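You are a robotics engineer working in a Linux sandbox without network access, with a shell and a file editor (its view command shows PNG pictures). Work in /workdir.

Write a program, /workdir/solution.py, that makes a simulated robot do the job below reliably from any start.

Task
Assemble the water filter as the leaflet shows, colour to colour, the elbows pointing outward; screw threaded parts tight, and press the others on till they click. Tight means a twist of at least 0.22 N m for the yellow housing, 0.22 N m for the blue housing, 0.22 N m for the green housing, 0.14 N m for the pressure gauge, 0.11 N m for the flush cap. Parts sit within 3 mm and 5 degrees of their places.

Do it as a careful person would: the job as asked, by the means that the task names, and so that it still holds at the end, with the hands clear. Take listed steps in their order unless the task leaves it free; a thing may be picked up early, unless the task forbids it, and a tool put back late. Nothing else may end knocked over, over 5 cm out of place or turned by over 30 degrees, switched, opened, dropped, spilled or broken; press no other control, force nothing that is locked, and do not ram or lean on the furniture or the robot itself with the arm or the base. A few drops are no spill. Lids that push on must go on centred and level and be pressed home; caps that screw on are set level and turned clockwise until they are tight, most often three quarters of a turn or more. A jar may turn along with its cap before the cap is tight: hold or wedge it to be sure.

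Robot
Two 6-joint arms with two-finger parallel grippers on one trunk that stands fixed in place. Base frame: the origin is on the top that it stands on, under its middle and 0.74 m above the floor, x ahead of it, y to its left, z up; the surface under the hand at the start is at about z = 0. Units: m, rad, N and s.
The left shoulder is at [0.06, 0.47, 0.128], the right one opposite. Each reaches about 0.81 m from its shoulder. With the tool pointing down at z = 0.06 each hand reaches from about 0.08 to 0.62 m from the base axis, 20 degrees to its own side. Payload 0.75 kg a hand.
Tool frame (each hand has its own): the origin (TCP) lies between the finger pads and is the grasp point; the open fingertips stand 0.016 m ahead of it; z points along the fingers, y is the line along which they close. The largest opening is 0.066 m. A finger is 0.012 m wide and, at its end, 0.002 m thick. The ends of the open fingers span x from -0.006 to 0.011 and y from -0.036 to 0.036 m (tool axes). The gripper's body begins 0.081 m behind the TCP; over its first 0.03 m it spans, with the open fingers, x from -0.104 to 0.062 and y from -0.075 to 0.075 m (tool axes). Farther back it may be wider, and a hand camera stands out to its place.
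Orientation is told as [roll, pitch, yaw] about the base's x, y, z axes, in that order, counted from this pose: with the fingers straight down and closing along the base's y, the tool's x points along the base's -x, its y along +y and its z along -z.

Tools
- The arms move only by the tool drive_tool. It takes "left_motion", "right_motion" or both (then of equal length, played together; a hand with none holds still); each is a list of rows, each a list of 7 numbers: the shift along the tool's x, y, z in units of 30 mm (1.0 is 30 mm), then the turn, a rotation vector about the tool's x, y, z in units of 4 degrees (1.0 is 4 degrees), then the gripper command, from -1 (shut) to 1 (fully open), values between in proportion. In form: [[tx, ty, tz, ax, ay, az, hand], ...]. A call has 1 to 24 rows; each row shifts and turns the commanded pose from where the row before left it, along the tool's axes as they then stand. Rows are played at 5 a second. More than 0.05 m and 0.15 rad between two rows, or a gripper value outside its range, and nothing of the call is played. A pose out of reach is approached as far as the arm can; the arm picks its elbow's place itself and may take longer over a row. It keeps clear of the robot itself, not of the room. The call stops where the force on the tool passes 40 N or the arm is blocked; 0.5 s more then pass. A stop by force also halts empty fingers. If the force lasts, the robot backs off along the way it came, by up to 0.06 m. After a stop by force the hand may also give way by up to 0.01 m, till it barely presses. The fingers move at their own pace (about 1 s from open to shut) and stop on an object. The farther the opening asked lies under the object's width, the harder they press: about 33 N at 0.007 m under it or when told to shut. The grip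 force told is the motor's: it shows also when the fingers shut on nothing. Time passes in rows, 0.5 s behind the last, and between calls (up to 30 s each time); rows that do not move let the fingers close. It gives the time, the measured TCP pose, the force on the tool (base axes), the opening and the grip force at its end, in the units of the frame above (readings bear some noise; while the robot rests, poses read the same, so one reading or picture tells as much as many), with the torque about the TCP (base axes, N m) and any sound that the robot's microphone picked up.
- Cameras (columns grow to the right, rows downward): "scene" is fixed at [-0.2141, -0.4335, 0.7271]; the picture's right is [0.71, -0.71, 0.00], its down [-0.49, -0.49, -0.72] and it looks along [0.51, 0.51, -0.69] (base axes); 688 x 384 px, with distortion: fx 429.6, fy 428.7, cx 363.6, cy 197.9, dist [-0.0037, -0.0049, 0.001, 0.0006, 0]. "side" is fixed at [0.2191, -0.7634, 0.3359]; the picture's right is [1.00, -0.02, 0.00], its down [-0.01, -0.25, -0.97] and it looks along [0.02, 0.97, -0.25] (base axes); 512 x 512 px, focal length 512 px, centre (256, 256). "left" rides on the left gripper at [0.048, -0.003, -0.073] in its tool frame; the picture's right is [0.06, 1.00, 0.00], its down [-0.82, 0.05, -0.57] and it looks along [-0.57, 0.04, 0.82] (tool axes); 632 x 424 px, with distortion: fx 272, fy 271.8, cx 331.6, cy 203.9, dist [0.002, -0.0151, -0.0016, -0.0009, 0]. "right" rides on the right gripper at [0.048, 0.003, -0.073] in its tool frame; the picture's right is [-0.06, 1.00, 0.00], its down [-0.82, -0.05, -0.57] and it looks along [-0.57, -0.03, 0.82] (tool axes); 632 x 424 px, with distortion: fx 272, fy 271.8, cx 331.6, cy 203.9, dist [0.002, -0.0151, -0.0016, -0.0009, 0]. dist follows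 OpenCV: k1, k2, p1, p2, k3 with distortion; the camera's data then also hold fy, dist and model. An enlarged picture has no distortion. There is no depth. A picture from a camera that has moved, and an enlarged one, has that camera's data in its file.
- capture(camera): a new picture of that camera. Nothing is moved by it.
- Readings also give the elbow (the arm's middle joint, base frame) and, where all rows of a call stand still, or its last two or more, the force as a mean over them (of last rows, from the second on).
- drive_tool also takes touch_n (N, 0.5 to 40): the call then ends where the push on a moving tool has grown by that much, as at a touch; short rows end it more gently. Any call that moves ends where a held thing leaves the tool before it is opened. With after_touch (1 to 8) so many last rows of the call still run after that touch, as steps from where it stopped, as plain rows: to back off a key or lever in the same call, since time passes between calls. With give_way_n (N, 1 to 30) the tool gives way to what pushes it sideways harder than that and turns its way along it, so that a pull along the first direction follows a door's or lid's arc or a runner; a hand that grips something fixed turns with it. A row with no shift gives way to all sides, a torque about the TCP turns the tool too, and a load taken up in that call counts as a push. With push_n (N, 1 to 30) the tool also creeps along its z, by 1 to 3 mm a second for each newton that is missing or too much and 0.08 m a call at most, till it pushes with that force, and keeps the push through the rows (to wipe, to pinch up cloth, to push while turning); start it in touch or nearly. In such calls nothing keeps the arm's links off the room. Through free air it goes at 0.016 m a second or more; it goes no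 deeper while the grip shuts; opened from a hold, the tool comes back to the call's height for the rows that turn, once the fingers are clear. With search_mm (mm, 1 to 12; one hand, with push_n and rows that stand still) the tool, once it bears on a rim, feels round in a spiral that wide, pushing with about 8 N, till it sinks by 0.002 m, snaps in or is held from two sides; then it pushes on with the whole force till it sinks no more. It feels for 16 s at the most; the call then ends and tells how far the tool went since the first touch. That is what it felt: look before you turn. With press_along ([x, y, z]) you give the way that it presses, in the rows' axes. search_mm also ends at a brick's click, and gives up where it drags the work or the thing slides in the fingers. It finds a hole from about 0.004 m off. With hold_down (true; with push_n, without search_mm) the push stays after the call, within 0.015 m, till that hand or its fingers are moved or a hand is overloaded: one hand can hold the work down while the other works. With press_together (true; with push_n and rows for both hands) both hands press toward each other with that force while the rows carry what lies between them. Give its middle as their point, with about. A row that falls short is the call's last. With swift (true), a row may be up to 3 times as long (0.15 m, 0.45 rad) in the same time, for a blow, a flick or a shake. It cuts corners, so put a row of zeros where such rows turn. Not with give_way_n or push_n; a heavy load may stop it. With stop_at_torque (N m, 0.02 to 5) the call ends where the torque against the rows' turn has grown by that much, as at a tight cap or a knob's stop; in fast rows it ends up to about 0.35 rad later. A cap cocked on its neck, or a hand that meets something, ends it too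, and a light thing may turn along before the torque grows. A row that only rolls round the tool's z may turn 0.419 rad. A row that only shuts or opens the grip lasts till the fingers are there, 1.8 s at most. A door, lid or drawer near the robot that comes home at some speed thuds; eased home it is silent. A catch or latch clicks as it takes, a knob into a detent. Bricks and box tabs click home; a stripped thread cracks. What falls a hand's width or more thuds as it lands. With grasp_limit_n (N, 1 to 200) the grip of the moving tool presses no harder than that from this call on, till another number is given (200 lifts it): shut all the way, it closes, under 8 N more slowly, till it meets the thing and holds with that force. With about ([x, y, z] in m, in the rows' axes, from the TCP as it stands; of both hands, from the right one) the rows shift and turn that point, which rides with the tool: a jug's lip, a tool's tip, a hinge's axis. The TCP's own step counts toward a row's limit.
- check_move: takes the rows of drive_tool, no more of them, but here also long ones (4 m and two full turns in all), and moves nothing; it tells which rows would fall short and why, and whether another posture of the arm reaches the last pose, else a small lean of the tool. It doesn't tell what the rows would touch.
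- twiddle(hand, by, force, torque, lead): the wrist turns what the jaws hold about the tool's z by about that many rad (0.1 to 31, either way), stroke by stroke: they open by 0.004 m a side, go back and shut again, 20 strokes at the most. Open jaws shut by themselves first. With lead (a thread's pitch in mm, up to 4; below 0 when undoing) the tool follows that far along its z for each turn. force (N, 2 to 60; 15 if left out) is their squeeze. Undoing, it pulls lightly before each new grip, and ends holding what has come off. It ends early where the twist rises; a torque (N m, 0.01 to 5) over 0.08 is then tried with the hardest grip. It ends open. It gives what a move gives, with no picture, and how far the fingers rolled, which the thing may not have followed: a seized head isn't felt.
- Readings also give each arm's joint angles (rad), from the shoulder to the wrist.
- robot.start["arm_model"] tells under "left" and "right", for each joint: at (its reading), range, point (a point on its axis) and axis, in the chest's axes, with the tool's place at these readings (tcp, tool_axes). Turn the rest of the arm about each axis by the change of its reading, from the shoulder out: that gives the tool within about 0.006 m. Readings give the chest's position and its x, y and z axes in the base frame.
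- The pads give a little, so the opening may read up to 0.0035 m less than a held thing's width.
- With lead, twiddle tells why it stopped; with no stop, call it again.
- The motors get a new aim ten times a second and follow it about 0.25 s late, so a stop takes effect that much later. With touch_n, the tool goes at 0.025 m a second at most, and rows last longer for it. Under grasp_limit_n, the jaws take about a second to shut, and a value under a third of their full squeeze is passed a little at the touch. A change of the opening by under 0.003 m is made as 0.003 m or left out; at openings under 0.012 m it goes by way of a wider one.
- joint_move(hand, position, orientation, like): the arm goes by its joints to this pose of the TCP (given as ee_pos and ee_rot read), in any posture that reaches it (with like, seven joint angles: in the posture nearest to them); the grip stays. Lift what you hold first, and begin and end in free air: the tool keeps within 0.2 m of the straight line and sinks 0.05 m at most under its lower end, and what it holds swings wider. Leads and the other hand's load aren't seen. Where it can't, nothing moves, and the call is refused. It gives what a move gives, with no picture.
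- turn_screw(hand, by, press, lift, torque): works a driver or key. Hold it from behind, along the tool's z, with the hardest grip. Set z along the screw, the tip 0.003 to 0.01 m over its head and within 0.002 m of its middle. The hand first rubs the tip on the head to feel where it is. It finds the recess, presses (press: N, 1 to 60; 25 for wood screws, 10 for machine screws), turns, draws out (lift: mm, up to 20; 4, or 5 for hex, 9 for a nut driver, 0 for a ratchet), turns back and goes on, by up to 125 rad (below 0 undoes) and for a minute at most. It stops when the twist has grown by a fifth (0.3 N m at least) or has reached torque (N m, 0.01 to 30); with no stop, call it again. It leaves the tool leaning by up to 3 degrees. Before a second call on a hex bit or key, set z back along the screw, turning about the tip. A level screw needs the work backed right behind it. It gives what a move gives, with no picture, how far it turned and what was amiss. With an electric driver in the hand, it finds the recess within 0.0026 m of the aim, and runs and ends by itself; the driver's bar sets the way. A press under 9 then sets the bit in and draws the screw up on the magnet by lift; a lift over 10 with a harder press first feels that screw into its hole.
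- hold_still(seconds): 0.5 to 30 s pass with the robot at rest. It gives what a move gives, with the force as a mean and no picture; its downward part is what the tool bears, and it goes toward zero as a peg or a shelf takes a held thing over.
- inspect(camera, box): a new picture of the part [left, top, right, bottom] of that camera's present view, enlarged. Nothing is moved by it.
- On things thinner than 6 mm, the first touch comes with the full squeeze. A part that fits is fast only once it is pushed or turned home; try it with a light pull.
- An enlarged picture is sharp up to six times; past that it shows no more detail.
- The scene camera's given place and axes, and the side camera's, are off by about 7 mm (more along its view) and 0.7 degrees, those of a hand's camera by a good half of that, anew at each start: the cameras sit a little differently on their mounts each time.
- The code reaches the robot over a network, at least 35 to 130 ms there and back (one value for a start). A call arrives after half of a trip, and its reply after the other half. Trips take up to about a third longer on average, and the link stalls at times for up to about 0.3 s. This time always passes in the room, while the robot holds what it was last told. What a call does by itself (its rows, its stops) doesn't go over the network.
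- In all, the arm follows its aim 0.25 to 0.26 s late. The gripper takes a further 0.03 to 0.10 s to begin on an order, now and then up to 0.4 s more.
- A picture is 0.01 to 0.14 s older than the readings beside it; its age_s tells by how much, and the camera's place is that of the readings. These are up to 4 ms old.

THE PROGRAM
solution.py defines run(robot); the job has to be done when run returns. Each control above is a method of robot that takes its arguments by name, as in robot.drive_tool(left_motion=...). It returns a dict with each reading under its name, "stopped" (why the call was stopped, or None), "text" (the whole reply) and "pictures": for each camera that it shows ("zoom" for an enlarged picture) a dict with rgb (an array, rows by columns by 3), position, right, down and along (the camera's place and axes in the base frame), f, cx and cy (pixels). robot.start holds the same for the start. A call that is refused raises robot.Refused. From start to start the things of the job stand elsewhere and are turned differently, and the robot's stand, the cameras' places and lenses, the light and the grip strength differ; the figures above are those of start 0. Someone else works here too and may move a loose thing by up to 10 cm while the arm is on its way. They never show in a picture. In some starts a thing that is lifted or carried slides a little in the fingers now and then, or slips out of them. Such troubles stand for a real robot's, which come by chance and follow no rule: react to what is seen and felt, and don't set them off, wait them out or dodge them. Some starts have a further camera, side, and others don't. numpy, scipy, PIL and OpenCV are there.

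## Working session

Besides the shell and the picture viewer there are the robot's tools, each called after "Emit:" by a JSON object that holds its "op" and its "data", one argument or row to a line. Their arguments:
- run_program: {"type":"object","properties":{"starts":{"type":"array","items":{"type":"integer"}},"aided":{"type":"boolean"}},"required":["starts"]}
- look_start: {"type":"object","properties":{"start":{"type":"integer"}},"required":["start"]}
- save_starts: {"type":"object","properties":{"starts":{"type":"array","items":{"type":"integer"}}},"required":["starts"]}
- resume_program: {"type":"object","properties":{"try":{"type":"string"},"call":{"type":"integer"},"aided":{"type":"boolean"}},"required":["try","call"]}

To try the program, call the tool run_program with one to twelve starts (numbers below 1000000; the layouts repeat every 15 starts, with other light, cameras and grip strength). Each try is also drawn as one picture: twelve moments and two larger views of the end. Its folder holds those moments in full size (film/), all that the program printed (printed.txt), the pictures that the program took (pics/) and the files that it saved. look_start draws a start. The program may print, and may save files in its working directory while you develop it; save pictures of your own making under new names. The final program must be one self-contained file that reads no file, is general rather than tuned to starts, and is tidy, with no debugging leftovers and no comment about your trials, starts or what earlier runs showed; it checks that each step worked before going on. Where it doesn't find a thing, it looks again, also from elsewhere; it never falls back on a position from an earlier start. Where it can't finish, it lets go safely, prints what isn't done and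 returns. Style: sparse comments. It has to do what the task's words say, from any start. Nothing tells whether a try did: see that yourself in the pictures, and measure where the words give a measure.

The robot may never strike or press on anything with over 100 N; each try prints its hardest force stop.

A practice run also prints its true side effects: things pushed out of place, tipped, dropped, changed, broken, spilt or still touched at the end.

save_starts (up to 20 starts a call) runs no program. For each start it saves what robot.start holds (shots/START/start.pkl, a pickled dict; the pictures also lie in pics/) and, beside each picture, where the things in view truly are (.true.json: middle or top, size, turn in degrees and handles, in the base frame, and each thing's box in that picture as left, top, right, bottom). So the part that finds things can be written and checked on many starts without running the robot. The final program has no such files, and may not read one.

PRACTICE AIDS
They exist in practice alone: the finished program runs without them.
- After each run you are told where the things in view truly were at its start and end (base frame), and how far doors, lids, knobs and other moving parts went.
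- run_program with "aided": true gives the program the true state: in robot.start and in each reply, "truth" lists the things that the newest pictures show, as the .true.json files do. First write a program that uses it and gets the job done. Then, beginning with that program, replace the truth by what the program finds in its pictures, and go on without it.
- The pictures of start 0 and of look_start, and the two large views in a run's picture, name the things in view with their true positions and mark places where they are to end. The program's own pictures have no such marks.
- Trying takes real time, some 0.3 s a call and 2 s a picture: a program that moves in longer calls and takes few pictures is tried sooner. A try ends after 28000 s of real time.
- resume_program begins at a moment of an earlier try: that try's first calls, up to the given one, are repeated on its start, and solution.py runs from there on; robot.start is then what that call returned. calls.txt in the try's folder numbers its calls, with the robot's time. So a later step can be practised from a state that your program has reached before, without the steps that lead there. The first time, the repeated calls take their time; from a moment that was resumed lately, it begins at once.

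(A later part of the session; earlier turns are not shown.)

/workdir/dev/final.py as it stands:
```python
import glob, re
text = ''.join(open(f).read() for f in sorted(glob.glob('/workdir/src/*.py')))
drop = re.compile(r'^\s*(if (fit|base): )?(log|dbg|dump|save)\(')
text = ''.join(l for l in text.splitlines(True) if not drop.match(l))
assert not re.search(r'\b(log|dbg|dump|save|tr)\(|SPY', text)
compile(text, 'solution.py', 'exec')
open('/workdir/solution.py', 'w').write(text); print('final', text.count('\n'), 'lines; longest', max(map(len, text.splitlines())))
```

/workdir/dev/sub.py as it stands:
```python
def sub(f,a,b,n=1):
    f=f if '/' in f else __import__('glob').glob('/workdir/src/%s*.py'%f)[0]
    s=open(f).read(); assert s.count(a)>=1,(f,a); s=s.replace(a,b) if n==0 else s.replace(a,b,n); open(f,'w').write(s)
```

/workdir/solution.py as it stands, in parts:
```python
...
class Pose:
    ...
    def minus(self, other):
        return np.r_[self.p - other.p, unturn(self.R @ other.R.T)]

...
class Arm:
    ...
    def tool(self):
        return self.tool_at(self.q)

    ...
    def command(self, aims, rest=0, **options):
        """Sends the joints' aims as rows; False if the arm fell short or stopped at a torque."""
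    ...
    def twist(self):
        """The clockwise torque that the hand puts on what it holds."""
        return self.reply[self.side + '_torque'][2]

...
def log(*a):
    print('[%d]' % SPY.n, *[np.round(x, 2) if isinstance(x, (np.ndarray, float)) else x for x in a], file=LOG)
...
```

```bash
cd /workdir && for r in 087_start47 087_start90 087_start93; do echo == $r; grep -E "tighten|turned|END .*(housing|gauge|flush)|stroke" runs/$r/log.txt | sed -E 's/ +/ /g' | cut -c1-130; done | head -190; grep -n "twist" src/40_parts.py; cat dev/exp.py | head -60
```

```text
== 087_start47
[310] stroke 1.77 5.4
[313] turned True 0.1 [0.5 2.11 4.2 ] [([0.312, 0.132, 0.106], -126.0, 0)]
[321] turned True 0.02 [-0.9 0.65 2.23] [([0.312, 0.132, 0.104], -74.0, 0)]
[329] turned False -0.03 [-1.58 1.75 0.05] [([0.312, 0.132, 0.103], 180.0, 0)]
[331] tighten 0.02 0.13 15.0
[332] tighten 0.03 0.25 30.0
[333] tighten 0.04 0.39 43.0
[334] tighten 0.06 0.48 50.0
[335] tighten 0.08 0.5 60.01
[339] END yellow housing [([0.312, 0.132, 0.103], 179.0, 0)]
[382] stroke 1.66 5.4
[385] turned True 0.02 [-0.94 0.04 5.9 ] [([0.312, 0.04, 0.107], 157.0, 0)]
[394] turned True 0.08 [-0.59 0.78 3.81] [([0.312, 0.04, 0.104], -152.0, 0)]
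[403] turned False -0.02 [-1. 2.51 2.52] [([0.312, 0.04, 0.103], 95.0, 0)]
[405] tighten 0.02 0.08 -0.97
[406] tighten 0.03 0.11 10.04
[407] tighten 0.04 0.15 15.04
[408] tighten 0.06 0.2 19.04
[409] tighten 0.08 0.26 26.03
[410] tighten 0.09 0.3 32.04
[411] tighten 0.1 0.38 38.03
[412] tighten 0.12 0.46 50.03
[413] tighten 0.14 0.58 54.04
[417] END blue housing [([0.312, 0.04, 0.103], 90.0, 0)]
[440] stroke 3.74 5.4
[443] turned True 0.05 [-0.77 -0.95 4.33] [([0.312, -0.052, 0.106], 141.0, 0)]
[452] turned True 0.03 [-1.12 -0.13 2.17] [([0.312, -0.052, 0.104], -169.0, 0)]
[461] turned False 0.02 [ 0.91 -2.6 -0.18] [([0.312, -0.052, 0.103], 90.0, 0)]
[463] tighten 0.02 0.1 12.0
[464] tighten 0.03 0.12 16.98
[465] tighten 0.04 0.16 16.97
[466] tighten 0.06 0.26 21.94
[467] tighten 0.08 0.24 27.94
[468] tighten 0.09 0.33 35.94
[469] tighten 0.1 0.38 41.93
[470] tighten 0.12 0.43 48.94
[471] tighten 0.14 0.55 56.93
[475] END green housing [([0.312, -0.052, 0.103], 85.0, 0)]
[577] END vent cap on the yellow housing [([0.312, 0.132, 0.165], -46.0, 0)]
[604] END vent cap on the blue housing [([0.312, 0.04, 0.165], -67.0, 0)]
[632] END vent cap on the green housing [([0.312, -0.052, 0.165], -55.0, 0)]
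[681] stroke 0.88 1.6
[683] turned True 0.03 [0.46 0.17 4.91] []
[689] turned True 0.08 [0.43 0.16 4.5 ] []
[695] turned True 0.05 [0.19 0.66 4.26] []
[703] turned True 0.06 [0.36 0.3 3.88] []
[710] turned True 0.06 [0.08 0.2 3.48] []
[716] turned True 0.05 [0.56 0.27 2.76] []
[723] turned True 0.05 [0.55 0.26 2.27] []
[730] turned True 0.15 [0.35 0.3 1.69] []
[738] turned True 0.03 [0.43 0.4 1.56] []
[744] turned True 0.02 [0.29 0. 1.02] []
[753] turned True 0.06 [0.38 0.24 0.56] []
[760] turned False -0.03 [-1.17 0.77 0.78] []
[762] tighten 0.02 0.18 10.84
[763] tighten 0.03 0.18 14.28
[764] tighten 0.04 0.24 13.46
[765] tighten 0.06 0.21 16.47
[766] tighten 0.08 0.24 12.91
[767] tighten 0.09 0.3 15.51
[768] tighten 0.1 0.25 18.52
[769] tighten 0.12 0.36 12.14
[770] tighten 0.14 0.28 16.14
[771] tighten 0.15 0.38 16.17
[781] turned False -0.02 [-0.23 -0.07 0.65] []
[783] tighten 0.02 0.22 15.0
[784] tighten 0.03 0.46 29.33
[788] END flush cap []
[947] stroke 1.03 2.0
[949] turned True 0.04 [ 0.71 -0.44 3.17] [([0.24, 0.04, 0.056], -65.0, 0)]
[956] turned True 0.01 [-0. 0.92 2.68] [([0.24, 0.04, 0.056], -179.0, 0)]
[963] turned True 0.0 [0.77 0.35 1.55] [([0.24, 0.04, 0.055], 68.0, 0)]
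[969] turned True 0.05 [0.21 0.55 0.73] [([0.24, 0.04, 0.055], -46.0, 0)]
[975] turned True 0.06 [ 0.32 0.2 -0.26] [([0.24, 0.04, 0.054], -159.0, 0)]
[981] turned True 0.02 [ 0.08 0.95 -0.73] [([0.24, 0.04, 0.054], 89.0, 0)]
[989] turned True 0.03 [ 0.12 0.61 -0.9 ] [([0.24, 0.04, 0.053], -23.0, 0)]
[995] turned True 0.02 [ 0.16 1.01 -0.6 ] [([0.24, 0.04, 0.053], -134.0, 0)]
[1001] turned True 0.02 [-0.37 1.41 -0.5 ] [([0.24, 0.04, 0.053], 114.0, 0)]
[1008] turned True 0.34 [-2.01 3.11 -2.36] [([0.24, 0.04, 0.052], 50.0, 0)]
[1010] tighten 0.02 0.58 12.34
[1011] tighten 0.03 0.55 17.84
[1012] tighten 0.04 0.64 22.18
[1013] tighten 0.06 0.68 30.95
[1017] END pressure gauge [([0.24, 0.04, 0.052], 50.0, 0)]
== 087_start90
[245] stroke 2.04 1.4
[247] turned True 0.12 [-7.17 -0.11 -3.9 ] [([0.212, 0.132, 0.108], -64.0, 0)]
[254] turned True 0.09 [-1.78 1.58 -1.75] [([0.212, 0.132, 0.108], -146.0, 0)]
[260] turned True 0.11 [-2.6 0.08 -1.99] [([0.212, 0.132, 0.107], 134.0, 0)]
[266] turned True 0.13 [-1.24 -0.11 -1.59] [([0.212, 0.132, 0.106], 51.0, 0)]
[273] turned True 0.1 [-2.16 0.84 -1.46] [([0.212, 0.132, 0.106], -28.0, 0)]
[279] turned True 0.12 [-0.43 1.4 -1.56] [([0.212, 0.132, 0.105], -110.0, 0)]
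[285] turned True 0.13 [-2.3 1.62 -1.54] [([0.212, 0.132, 0.104], 170.0, 0)]
[294] turned True 0.06 [-2.9 0.74 -1.51] [([0.212, 0.132, 0.104], 90.0, 0)]
[303] turned True 0.09 [-2.23 0.94 -1.77] [([0.212, 0.132, 0.103], 9.0, 0)]
[311] turned False 0.21 [ 2.37 -1.23 -1.14] [([0.212, 0.132, 0.103], 2.0, 0)]
[313] tighten 0.02 0.19 15.0
[314] tighten 0.03 0.47 20.88
[315] tighten 0.04 0.66 21.7
[316] tighten 0.06 0.75 27.68
[320] END yellow housing [([0.212, 0.132, 0.103], 0.0, 0)]
[340] stroke 4.0 5.4
[343] turned True 0.09 [-0.19 0.82 4.36] [([0.212, 0.04, 0.106], 177.0, 0)]
[351] turned True 0.06 [-1.27 -0.24 0.61] [([0.212, 0.04, 0.104], -133.0, 0)]
[362] turned False 0.02 [-2.03 2.95 -1.44] [([0.212, 0.04, 0.103], 121.0, 0)]
[364] tighten 0.02 0.11 15.0
[365] tighten 0.03 0.27 30.0
[366] tighten 0.04 0.45 43.0
[367] tighten 0.06 0.49 56.0
[371] END blue housing [([0.212, 0.04, 0.103], 120.0, 0)]
[393] stroke 3.94 5.4
[396] turned True 0.03 [-0.33 0.03 5.05] [([0.212, -0.052, 0.106], 129.0, 0)]
[406] turned True 0.03 [-0.13 0.49 2.36] [([0.212, -0.052, 0.104], 179.0, 0)]
[415] turned False -0.07 [-1.21 -1.33 -0.15] [([0.212, -0.052, 0.103], 78.0, 0)]
[417] tighten 0.02 0.05 8.02
[418] tighten 0.03 0.09 19.0
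[419] tighten 0.04 0.16 16.99
[420] tighten 0.06 0.15 22.99
[421] tighten 0.08 0.17 25.99
[422] tighten 0.09 0.24 31.01
[423] tighten 0.1 0.27 37.01
[424] tighten 0.12 0.37 42.96
[425] tighten 0.14 0.36 52.96
[426] tighten 0.15 0.49 60.97
[437] END green housing [([0.212, -0.052, 0.103], 73.0, 0)]
[464] END vent cap on the yellow housing [([0.212, 0.132, 0.165], -138.0, 0)]
[488] END vent cap on the blue housing [([0.212, 0.04, 0.165], -104.0, 0)]
[509] END vent cap on the green housing [([0.212, -0.052, 0.165], -110.0, 0)]
[583] stroke 0.8 1.6
[585] turned True 0.07 [-0.43 0.44 3.33] []
[592] turned True 0.07 [-0.5 0.28 2.49] []
[598] turned True 0.06 [-0.02 0.22 2.08] []
[605] turned True 0.08 [-0.04 0.32 1.15] []
[611] turned True 0.06 [-0.18 0.48 0.16] []
[618] turned True 0.04 [-0.18 0.02 -1.01] []
[625] turned True 0.06 [ 0.29 0.35 -0.07] []
[631] turned True 0.08 [-0.4 0.26 -0.45] []
[637] turned True 0.05 [-0.24 0.49 -0.61] []
[643] turned True 0.05 [-0.25 0.66 -0.81] []
[651] turned True 0.07 [-0.17 0.13 -0.7 ] []
[658] turned False -0.31 [-0.14 0.2 -1.23] []
[660] tighten 0.02 0.1 14.48
[661] tighten 0.03 0.25 25.5
[662] tighten 0.04 0.32 30.79
[666] END flush cap []
[716] stroke 1.03 2.0
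[718] turned True 0.07 [0.07 0.79 4.06] [([0.14, 0.04, 0.056], 129.0, 0)]
[724] turned True 0.06 [0.08 1.01 3.47] [([0.14, 0.04, 0.056], 16.0, 0)]
[730] turned True 0.06 [-0.56 1.18 2.51] [([0.14, 0.04, 0.055], -98.0, 0)]
[736] turned True 0.03 [-0.56 1.42 1.71] [([0.14, 0.04, 0.055], 148.0, 0)]
[742] turned True 0.03 [-0.47 0.76 0.83] [([0.14, 0.04, 0.054], 34.0, 0)]
[749] turned True 0.08 [-0.55 1.35 0.18] [([0.14, 0.04, 0.054], -81.0, 0)]
[755] turned True 0.06 [-0.56 1.35 -0.71] [([0.14, 0.04, 0.053], 164.0, 0)]
[761] turned True 0.06 [-0.48 0.96 -0.78] [([0.14, 0.04, 0.053], 49.0, 0)]
[768] turned True 0.05 [-0.71 1.2 -0.64] [([0.14, 0.04, 0.052], -65.0, 0)]
[775] turned False 0.1 [ 0.23 0.17 -0.72] [([0.14, 0.04, 0.052], -117.0, 0)]
[777] tighten 0.02 0.36 14.99
[778] tighten 0.03 0.41 29.99
[782] END pressure gauge [([0.14, 0.04, 0.052], -117.0, 0)]
== 087_start93
[317] stroke 1.76 5.4
[320] turned True 0.01 [-1.2 -0.05 5.17] [([0.312, 0.132, 0.106], -178.0, 0)]
[329] turned True 0.03 [-0.28 0.55 1.98] [([0.312, 0.132, 0.104], -129.0, 0)]
[338] turned False 0.0 [-2.6 2.46 1.03] [([0.312, 0.132, 0.103], 129.0, 0)]
[340] tighten 0.02 0.1 10.03
[341] tighten 0.03 0.1 13.9
[342] tighten 0.04 0.26 22.96
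[343] tighten 0.06 0.23 32.98
[344] tighten 0.08 0.36 37.03
[345] tighten 0.09 0.44 46.06
[346] tighten 0.1 0.56 55.09
[350] END yellow housing [([0.312, 0.132, 0.103], 125.0, 0)]
[391] stroke 1.65 5.4
[394] turned True 0.07 [-1.15 0.91 5.32] [([0.312, 0.041, 0.106], -178.0, 0)]
[402] turned True 0.02 [-0.18 0.23 0.9 ] [([0.312, 0.041, 0.104], -126.0, 0)]
[412] turned False 0.11 [-2.11 1.6 -1.77] [([0.312, 0.041, 0.103], 128.0, 0)]
[414] tighten 0.02 0.14 15.0
[415] tighten 0.03 0.32 28.05
[416] tighten 0.04 0.49 42.04
[420] END blue housing [([0.312, 0.041, 0.103], 128.0, 0)]
[441] stroke 3.72 5.4
[444] turned True 0.09 [-1.07 -2.01 4.98] [([0.312, -0.052, 0.106], 115.0, 0)]
[453] turned True 0.04 [-1.63 -1.85 1.54] [([0.312, -0.052, 0.104], 164.0, 0)]
[464] turned False 0.18 [ 0.71 -2.01 -1.49] [([0.312, -0.052, 0.103], 56.0, 0)]
[466] tighten 0.02 0.38 15.0
[467] tighten 0.03 0.46 28.98
[468] tighten 0.04 0.62 41.98
[472] END green housing [([0.312, -0.052, 0.103], 56.0, 0)]
[504] END vent cap on the yellow housing [([0.312, 0.132, 0.165], -116.0, 0)]

def tr(name):
    if not SPY.truth: return ''
    L = [t for t in things() if t['name'] == name]
    if len(L) > 1 and JOB and JOB.arm: L = [min(L, key=lambda t: norm(np.array(t['centre']) - JOB.arm.tool.p))]
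    return [(t['centre'], t['yaw'], t['tilt']) for t in L]
JOB = None
def dbg(view, part, pose, tag, extra=(), **kw):
    P = part.shape(pose.inv(view.pose.p)).points
    show(view, [(pose(np.array(P)) if len(P) else [], (255, 0, 255)), (extra, (0, 255, 0))], tag, part=part.name, pp=pose.p, pR=pose.R, **kw)
def resume(robot, path, n=None):
    global JOB
    spy(robot); JOB, SPY.cams = load(path, n)
    for a, o in zip(JOB.bench.arms, JOB.bench.arms[::-1]): a.__dict__.setdefault('clicked', False); a.aim_known = True; a.read(robot.start); a.partner = o
    JOB.__dict__.setdefault('tried', None); JOB.seats = JOB.__dict__.get('all', JOB.seats); JOB.bench.__dict__.setdefault('mishaps', []); JOB.bench.rounds = max(JOB.bench.__dict__.get('rounds', 0), 0)
    for p in JOB.bench.parts: p.__dict__.setdefault('threaded', False); p.__dict__.setdefault('across', 0.)
    return JOB
def go(job, until=99):
    for seat in job.seats[:until]:
        if not seat.done:
            log('STEP', seat.label)
            job.fit(seat); save((job, SPY.cams))

def dump(name, views):
    out = [dict(raw=np.clip(v.raw, 0, 255).astype(np.uint8), white=v.white, p=v.pose.p, R=v.pose.R, hidden=v.hidden.astype(np.uint8), focal=v.focal, centre=v.centre) for v in views if v]
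    b = JOB.bench
    pickle.dump(dict(views=out, mp=b.manifold.p, mR=b.manifold.R, truth=SPY.truth), open(name + '.pkl', 'wb'))
def topple(job, part, spot, yaw, lean=1.2, rise=0.012):
    b = job.bench; job.part = part; pl = Planner(b, part)
    starts = [(pl.best_turn(a, part.pose, yaws, l, aside), l, a, aside) for a in b.arms for l in (-0.3, 0, 0.3) for aside, yaws in pl.grips(False)]
    (c, y), l, a, aside = min(starts, key=lambda s: s[0][0] + 2 * s[1])
    job.take(Leg(a, part.shape.hand(y, l, aside), None, l))
    best = (np.inf, None)
    for sp in [np.array([*spot, 0])] if spot else pl.spots([a]):
        for dy in np.arange(-1.5, 1.6, .3):
            for ln in (lean, lean - .15, lean - .3):
                tool = Pose(sp, tool_axes(bearing(sp - a.chain.shoulder) + dy, ln)); tool = tool.moved(-((tool @ job.grip)(Z * part.shape.height / 2) - sp) * [1, 1, 0])
                low = min((tool @ job.grip)(part.shape.skin)[:, 2].min() - rise, tool(hand_points(.066))[:, 2].min() - .012); tool = tool.moved(-Z * low)
                best = min(best, (pl.cost(a, tool) + (dy - yaw) ** 2 + 10 * (lean - ln), tool), key=first_item)
    log('topple', part.name, best[0], best[1].p)
    job.carry(best[1] @ job.grip, 0.0); a.jaws(.066); job.grip = None; part.pose = None
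    a.move(a.tool.moved(Z * .08)); log('TOPPLED', tr(part.name))

def full(job):
    import traceback
    try: job.work()
    except Exception: log('EXC', traceback.format_exc())
    log('DONE', sum(bool(s.part) for s in job.seats), 'MB', __import__('resource').getrusage(0).ru_maxrss // 1024)

Arm.force = property(lambda s: np.array(s.reply.get(s.side + '_mean force', s.reply[s.side + '_ft_force'])))
```

```bash
cd /workdir && cat dev/e18.py | tail -16; cut -c1-900 runs/094_start109/printed.txt | head -40; cut -c1-900 runs/095_start109/printed.txt | head
```

```text
        def state(): return '%.2f/%.1f' % (arm.twist, -np.degrees(arm.tool.minus(start)[5]))
        print(part.name, arm.side, lean, before, arm.opening)
        for goal in (seat.twist + 0.1, 0.15 + 1.5 * seat.twist, 0.15 + 1.5 * seat.twist, -1):
            out = []
            for _ in range(22):
                angle += 0.008 * np.sign(goal)
                arm.command([arm.joints_for(start.spun(home.p, -Z * angle)) + lead], rest=3); out.append(state())
                if arm.twist > goal > 0: break
            out.append('| hold')
            for _ in range(4): arm.read(SPY.hold_still(seconds=5)); out.append(state())
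            b.picture(arm); out.append('lag %.0f op %.1f %s' % (1000 * (angle + arm.tool.minus(start)[5]), arm.opening * 1000, [t[1] for t in tr(part.name)]))
            angle = -arm.tool.minus(start)[5]; arm.command([arm.joints_for(start.spun(home.p, -Z * angle)) + lead], rest=3); out.append('| relax ' + state())
            arm.read(SPY.hold_still(seconds=10)); out.append(state())
            print('  ', ' '.join(out))
        arm.relax(); arm.jaws(part.opening); arm.move(arm.tool.moved(job.clear_of(home, hand) + Z * .01), 0.012); part.pose = home
    job.part = None; job.finish()
blue housing left 0 [([0.312, 0.04, 0.103], 140.0, 0)] 0.0526
   0.05/-0.0 0.02/-0.0 0.11/-0.0 0.20/0.1 0.26/0.3 0.27/0.4 0.33/0.7 | hold 0.25/1.3 0.20/1.7 0.18/1.8 0.19/1.9 lag 22 op 52.6 [138.0] | relax 0.01/1.9 0.00/1.9
   0.07/1.9 0.13/1.9 0.24/1.9 0.21/2.1 0.26/2.1 0.35/2.2 0.38/2.5 0.42/2.6 0.51/2.9 | hold 0.39/3.6 0.31/4.0 0.27/4.2 0.22/4.4 lag 29 op 52.6 [136.0] | relax 0.02/4.4 -0.03/4.4
   0.07/4.4 0.09/4.4 0.14/4.4 0.22/4.4 0.28/4.5 0.35/4.6 0.42/4.7 0.46/4.8 0.51/5.0 | hold 0.42/5.5 0.38/5.8 0.31/6.1 0.31/6.2 lag 40 op 52.6 [134.0] | relax -0.02/6.2 -0.04/6.2
   -0.07/6.2 -0.15/6.1 -0.20/6.1 -0.21/6.0 -0.31/5.9 -0.40/5.8 -0.41/5.6 -0.47/5.4 -0.58/5.2 -0.57/5.0 -0.54/4.7 -0.59/4.4 -0.62/4.1 -0.48/2.6 -0.42/2.0 -0.35/1.1 -0.26/0.4 -0.21/-0.9 -0.15/-1.5 -0.15/-1.9 -0.12/-2.7 -0.09/-3.4 | hold -0.08/-3.5 -0.03/-3.7 -0.08/-3.7 -0.08/-3.7 lag -3 op 52.6 [144.0] | relax 0.01/-3.7 0.01/-3.7
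flush cap right 0.3 [] 0.0242
   0.09/0.2 0.21/0.2 0.17/0.2 0.03/1.0 0.18/1.8 0.18/2.0 0.12/2.3 0.16/2.6 0.28/2.8 | hold 0.21/3.1 0.21/3.1 0.25/3.1 0.21/3.1 lag 19 op 24.4 [-18.0] | relax 0.08/3.1 0.04/3.2
   0.05/3.3 0.02/3.3 0.17/3.4 0.29/3.9 0.21/4.3 0.26/4.7 0.25/5.1 0.22/5.1 0.32/5.1 | hold 0.33/5.2 0.26/5.1 0.30/5.2 0.29/5.2 lag 34 op 24.6 [-18.0] | relax 0.00/5.1 -0.02/5.2
   0.09/5.2 0.21/5.2 0.27/5.1 0.30/5.6 0.32/5.6 | hold 0.36/5.7 0.31/5.7 0.38/5.8 0.32/5.8 lag 29 op 24.6 [-18.0] | relax -0.05/5.7 -0.02/5.7
   0.04/5.7 -0.13/5.6 -0.24/5.6 -0.29/5.4 -0.26/5.2 -0.31/4.5 -0.27/4.1 -0.29/3.2 -0.30/2.7 -0.20/2.4 -0.24/1.6 -0.29/1.3 -0.29/1.0 -0.25/0.1 -0.18/-0.2 -0.19/-0.8 -0.16/-0.8 -0.24/-1.3 -0.21/-2.0 -0.23/-2.4 -0.24/-2.7 -0.21/-3.4 | hold -0.14/-4.1 -0.03/-4.1 -0.06/-4.1 -0.03/-4.1 lag -3 op 24.2 [-14.0] | relax -0.01/-4.1 -0.08/-4.1
pressure gauge right 0.3 [([0.24, 0.04, 0.052], -169.0, 0)] 0.0386
   0.09/0.1 0.08/0.1 0.24/0.1 0.28/0.4 | hold 0.27/0.5 0.22/0.6 0.21/0.6 0.19/0.7 lag 19 op 38.6 [-170.0] | relax 0.01/0.6 -0.05/0.6
   0.09/0.7 0.28/0.7 0.27/1.0 0.26/1.0 0.28/1.6 0.32/2.4 0.26/2.5 0.34/2.8 0.32/3.1 0.33/3.3 0.30/4.4 0.28/4.4 0.31/5.0 0.34/5.6 0.29/6.6 0.27/6.8 0.27/6.9 0.30/7.4 0.30/7.9 0.37/8.1 | hold 0.29/8.4 0.24/8.5 0.25/8.8 0.22/9.0 lag 16 op 38.4 [-174.0] | relax 0.03/9.0 0.01/8.8
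   0.00/9.0 0.20/9.1 0.34/9.2 0.25/9.3 0.35/9.4 0.37/9.7 | hold 0.37/10.0 0.33/10.3 0.26/10.5 0.25/10.6 lag 19 op 38.4 [-174.0] | relax 0.04/10.6 0.02/10.6
   -0.26/10.5 -0.23/10.5 -0.33/10.4 -0.31/9.9 -0.33/9.4 -0.31/9.2 -0.32/8.9 -0.32/8.2 -0.33/7.9 -0.29/7.3 -0.30/7.1 -0.32/6.2 -0.33/5.9 -0.32/5.6 -0.33/4.8 -0.27/4.5 -0.27/4.1 -0.35/3.8 -0.31/3.2 -0.27/2.7 -0.31/2.4 -0.29/1.5 | hold -0.22/1.5 -0.21/1.5 -0.22/1.5 -0.23/1.5 lag -16 op 38.4 [-165.0] | relax -0.07/1.5 -0.09/1.5
The filter is assembled.
blue housing left 0 0.0 [([0.312, 0.04, 0.103], 140.0, 0)] 0.0524
   -0.09,-12/-0.0 -0.21,-22/-0.1 -0.20,-24/-0.7 -0.17,-20/-1.6 -0.12,-17/-2.5 -0.09,-15/-3.2 -0.08,-9/-4.3 -0.05,-9/-5.0 -0.05,-9/-5.6 -0.06,-10/-6.3 -0.08,-12/-6.8 -0.03,-3/-8.1 [148.0] 0.0524
   0.04,6/-7.9 0.04,10/-7.5 0.04,8/-6.7 0.06,8/-6.0 0.05,12/-5.5 0.12,10/-4.7 0.11,10/-4.1 0.13,17/-3.8 0.10,20/-3.2 0.18,15/-2.3 0.12,20/-1.9 0.21,20/-1.2 0.23,25/-0.8 0.27,33/-0.6 0.29,35/-0.0 0.40,40/0.4 0.39,43/0.9 0.40,50/1.2 0.45,55/1.6 0.51,62/1.9 [138.0] 0.0523
flush cap right 0 2.9 [([0.24, -0.022, 0.047], -18.0, 0)] 0.0243
   -0.05,-9/0.0 -0.11,-18/-0.2 -0.17,-25/-0.5 -0.21,-23/-1.3 -0.29,-28/-1.7 -0.23,-28/-2.4 -0.20,-23/-3.4 -0.29,-31/-3.6 -0.21,-19/-5.0 -0.23,-23/-5.4 -0.26,-26/-5.9 -0.28,-31/-6.3 -0.34,-30/-7.1 [] 0.0244
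   -0.32,-18/-7.1 -0.10,-6/-7.1 -0.06,2/-6.9 0.06,14/-6.9 0.22,22/-6.7 0.21,24/-6.1 0.20,27/-5.6 0.24,33/-5.2 0.21,28/-4.2 0.25,31/-3.8 0.22,25/-2.7 0.22,29/-2.3 0.24,32/-1.8 0.24,30/-0.9 0.21,38/-0.7 0.31,39/-0.1 0.31,38/0.7 0.32,45/1.0 0.32,42/1.8 0.32,43/2.5 0.30,40/3.3 0.38,41/3.9 0.37,50/4.1 0.39,48/4.9 [] 0.0244
pressure gauge left 0 3.7 [([0.24, 0.04, 0.052], -169.0, 0)] 0.0384
   -0.08,-12/-0.0 -0.13,-24/0.0 -0.29,-26/-0.5 -0.28,-30/-1.0 -0.25,-29/-1.8 -0.23,-28/-2.5 -0.21,-30/-3.1 -0.26,-27/-3.9 -0.22,-26/-4.7 -0.21,-28/-5.3 -0.22,-27/-6.0 -0.21,-27/-6.7 -0.15,-26/-7.5 [-162.0] 0.0384
   -0.20,-12/-7.5 -0.01,-3/-7.4 0.05,9/-7.4 0.25,21/-7.4 0.22,28/-7.1 0.19,22/-6.1 0.22,25/-5.6 0.27,26/-5.0 0.23,26/-4.3 0.25,27/-3.7 0.25,26/-2.9 0.31,32/-2.6 0.28,32/-1.9 0.28,35/-1.4 0.30,31/-0.4 0.26,33/0.1 0.23,32/0.8 0.28,37/1.3 0.27,31/2.3 0.31,37/2.7 0.30,30/3.7 0.26,32/4.3 0.25,36/4.8 0.43,46/4.9 [-174.0] 0.0384
The filter is assembled.
```

```bash
cd /workdir/dev && python3 - <<'E'
from sub import sub
sub('80', '''hardest grip; True once the part bears the twist."""''', '''hardest grip; True once the part has borne the twist and settled under it."""''')
sub('80', '''+ angle > 0.025:
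                return True
''', '''+ angle > 0.025:
                arm.command([], rest=48)
                log('   held', arm.twist, (arm.tool.minus(start)[5] + angle) * 1000)
                return True
''')
E
cd /workdir && cp -r src src_v096 && python3 dev/final.py && python3 dev/dead.py; diff dev/clean_089.py solution.py; awk '{ if (length>130) print FILENAME": "FNR": "length }' solution.py; md5sum solution.py; cp solution.py dev/clean_096.py; head -5 runs/089_start102/calls.txt; cat runs/089_start102/printed.txt
```

```text
final 1936 lines; longest 131
[(218, '# Such a stop also resets the commanded pose of the other arm.'), (237, '# With the wrist at its stop, an all but straight elbow can only fold the right way.'), (345, "# Colours relative to the manifold's white."), (350, '# What gloss or shade may make of a colour.'), (513, '# Blur and glare shift all edges outward or inward alike, which says nothing of the distance.')]
over 140: 0 over 120: 49
1769c1769
<         """Winds the wrist up in small steps with the hardest grip; True once the part bears the twist."""
---
>         """Winds the wrist up in small steps with the hardest grip; True once the part has borne the twist and settled under it."""
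1775a1776
>                 arm.command([], rest=48)
solution.py: 1769: 131
c07fd55a3cee9c521c9cbbe4f8f61ed2  solution.py
1 0.8 s joint_move
2 1.7 s joint_move
3 3.2 s drive_tool
4 4.8 s drive_tool
5 5.0 s capture
yellow housing: the hand was stopped
yellow housing: the hand was stopped
The filter is assembled.
```

```bash
cd /workdir/dev && python3 - <<'E'
from sub import sub
sub('80', '''True once the part has borne the twist and settled under it."""''', '''True once the part has settled under the twist."""''')
E
cd /workdir && rm -rf src_v096 && cp -r src src_v096 && python3 dev/final.py && python3 dev/dead.py; md5sum solution.py; cp solution.py dev/clean_096.py; sed -n 1765,1780p solution.py
```

```text
final 1936 lines; longest 130
[(218, '# Such a stop also resets the commanded pose of the other arm.'), (237, '# With the wrist at its stop, an all but straight elbow can only fold the right way.'), (345, "# Colours relative to the manifold's white."), (350, '# What gloss or shade may make of a colour.'), (513, '# Blur and glare shift all edges outward or inward alike, which says nothing of the distance.')]
over 140: 0 over 120: 48
91ec9e6f336a0e3bce9fef194fcfce7e  solution.py
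        way = map(self.arm.joints_for, way)
        return self.arm.follow([q + force * self.arm.give(q, PAD) for q in way], **options)

    def tighten(self, centre, twist):
        """Winds the wrist up in small steps with the hardest grip; True once the part has settled under the twist."""
        arm = self.arm
        arm.jaws(0)
        start, lead = arm.tool, arm.aim - arm.q
        for angle in np.arange(1, 11) * 0.015:
            arm.command([arm.joints_for(start.spun(centre, -Z * angle)) + lead], rest=1)
            if arm.twist > twist and arm.tool.minus(start)[5] + angle > 0.025:
                arm.command([], rest=48)
                return True
        return False

    def screw(self, seat, aim, lean):
```

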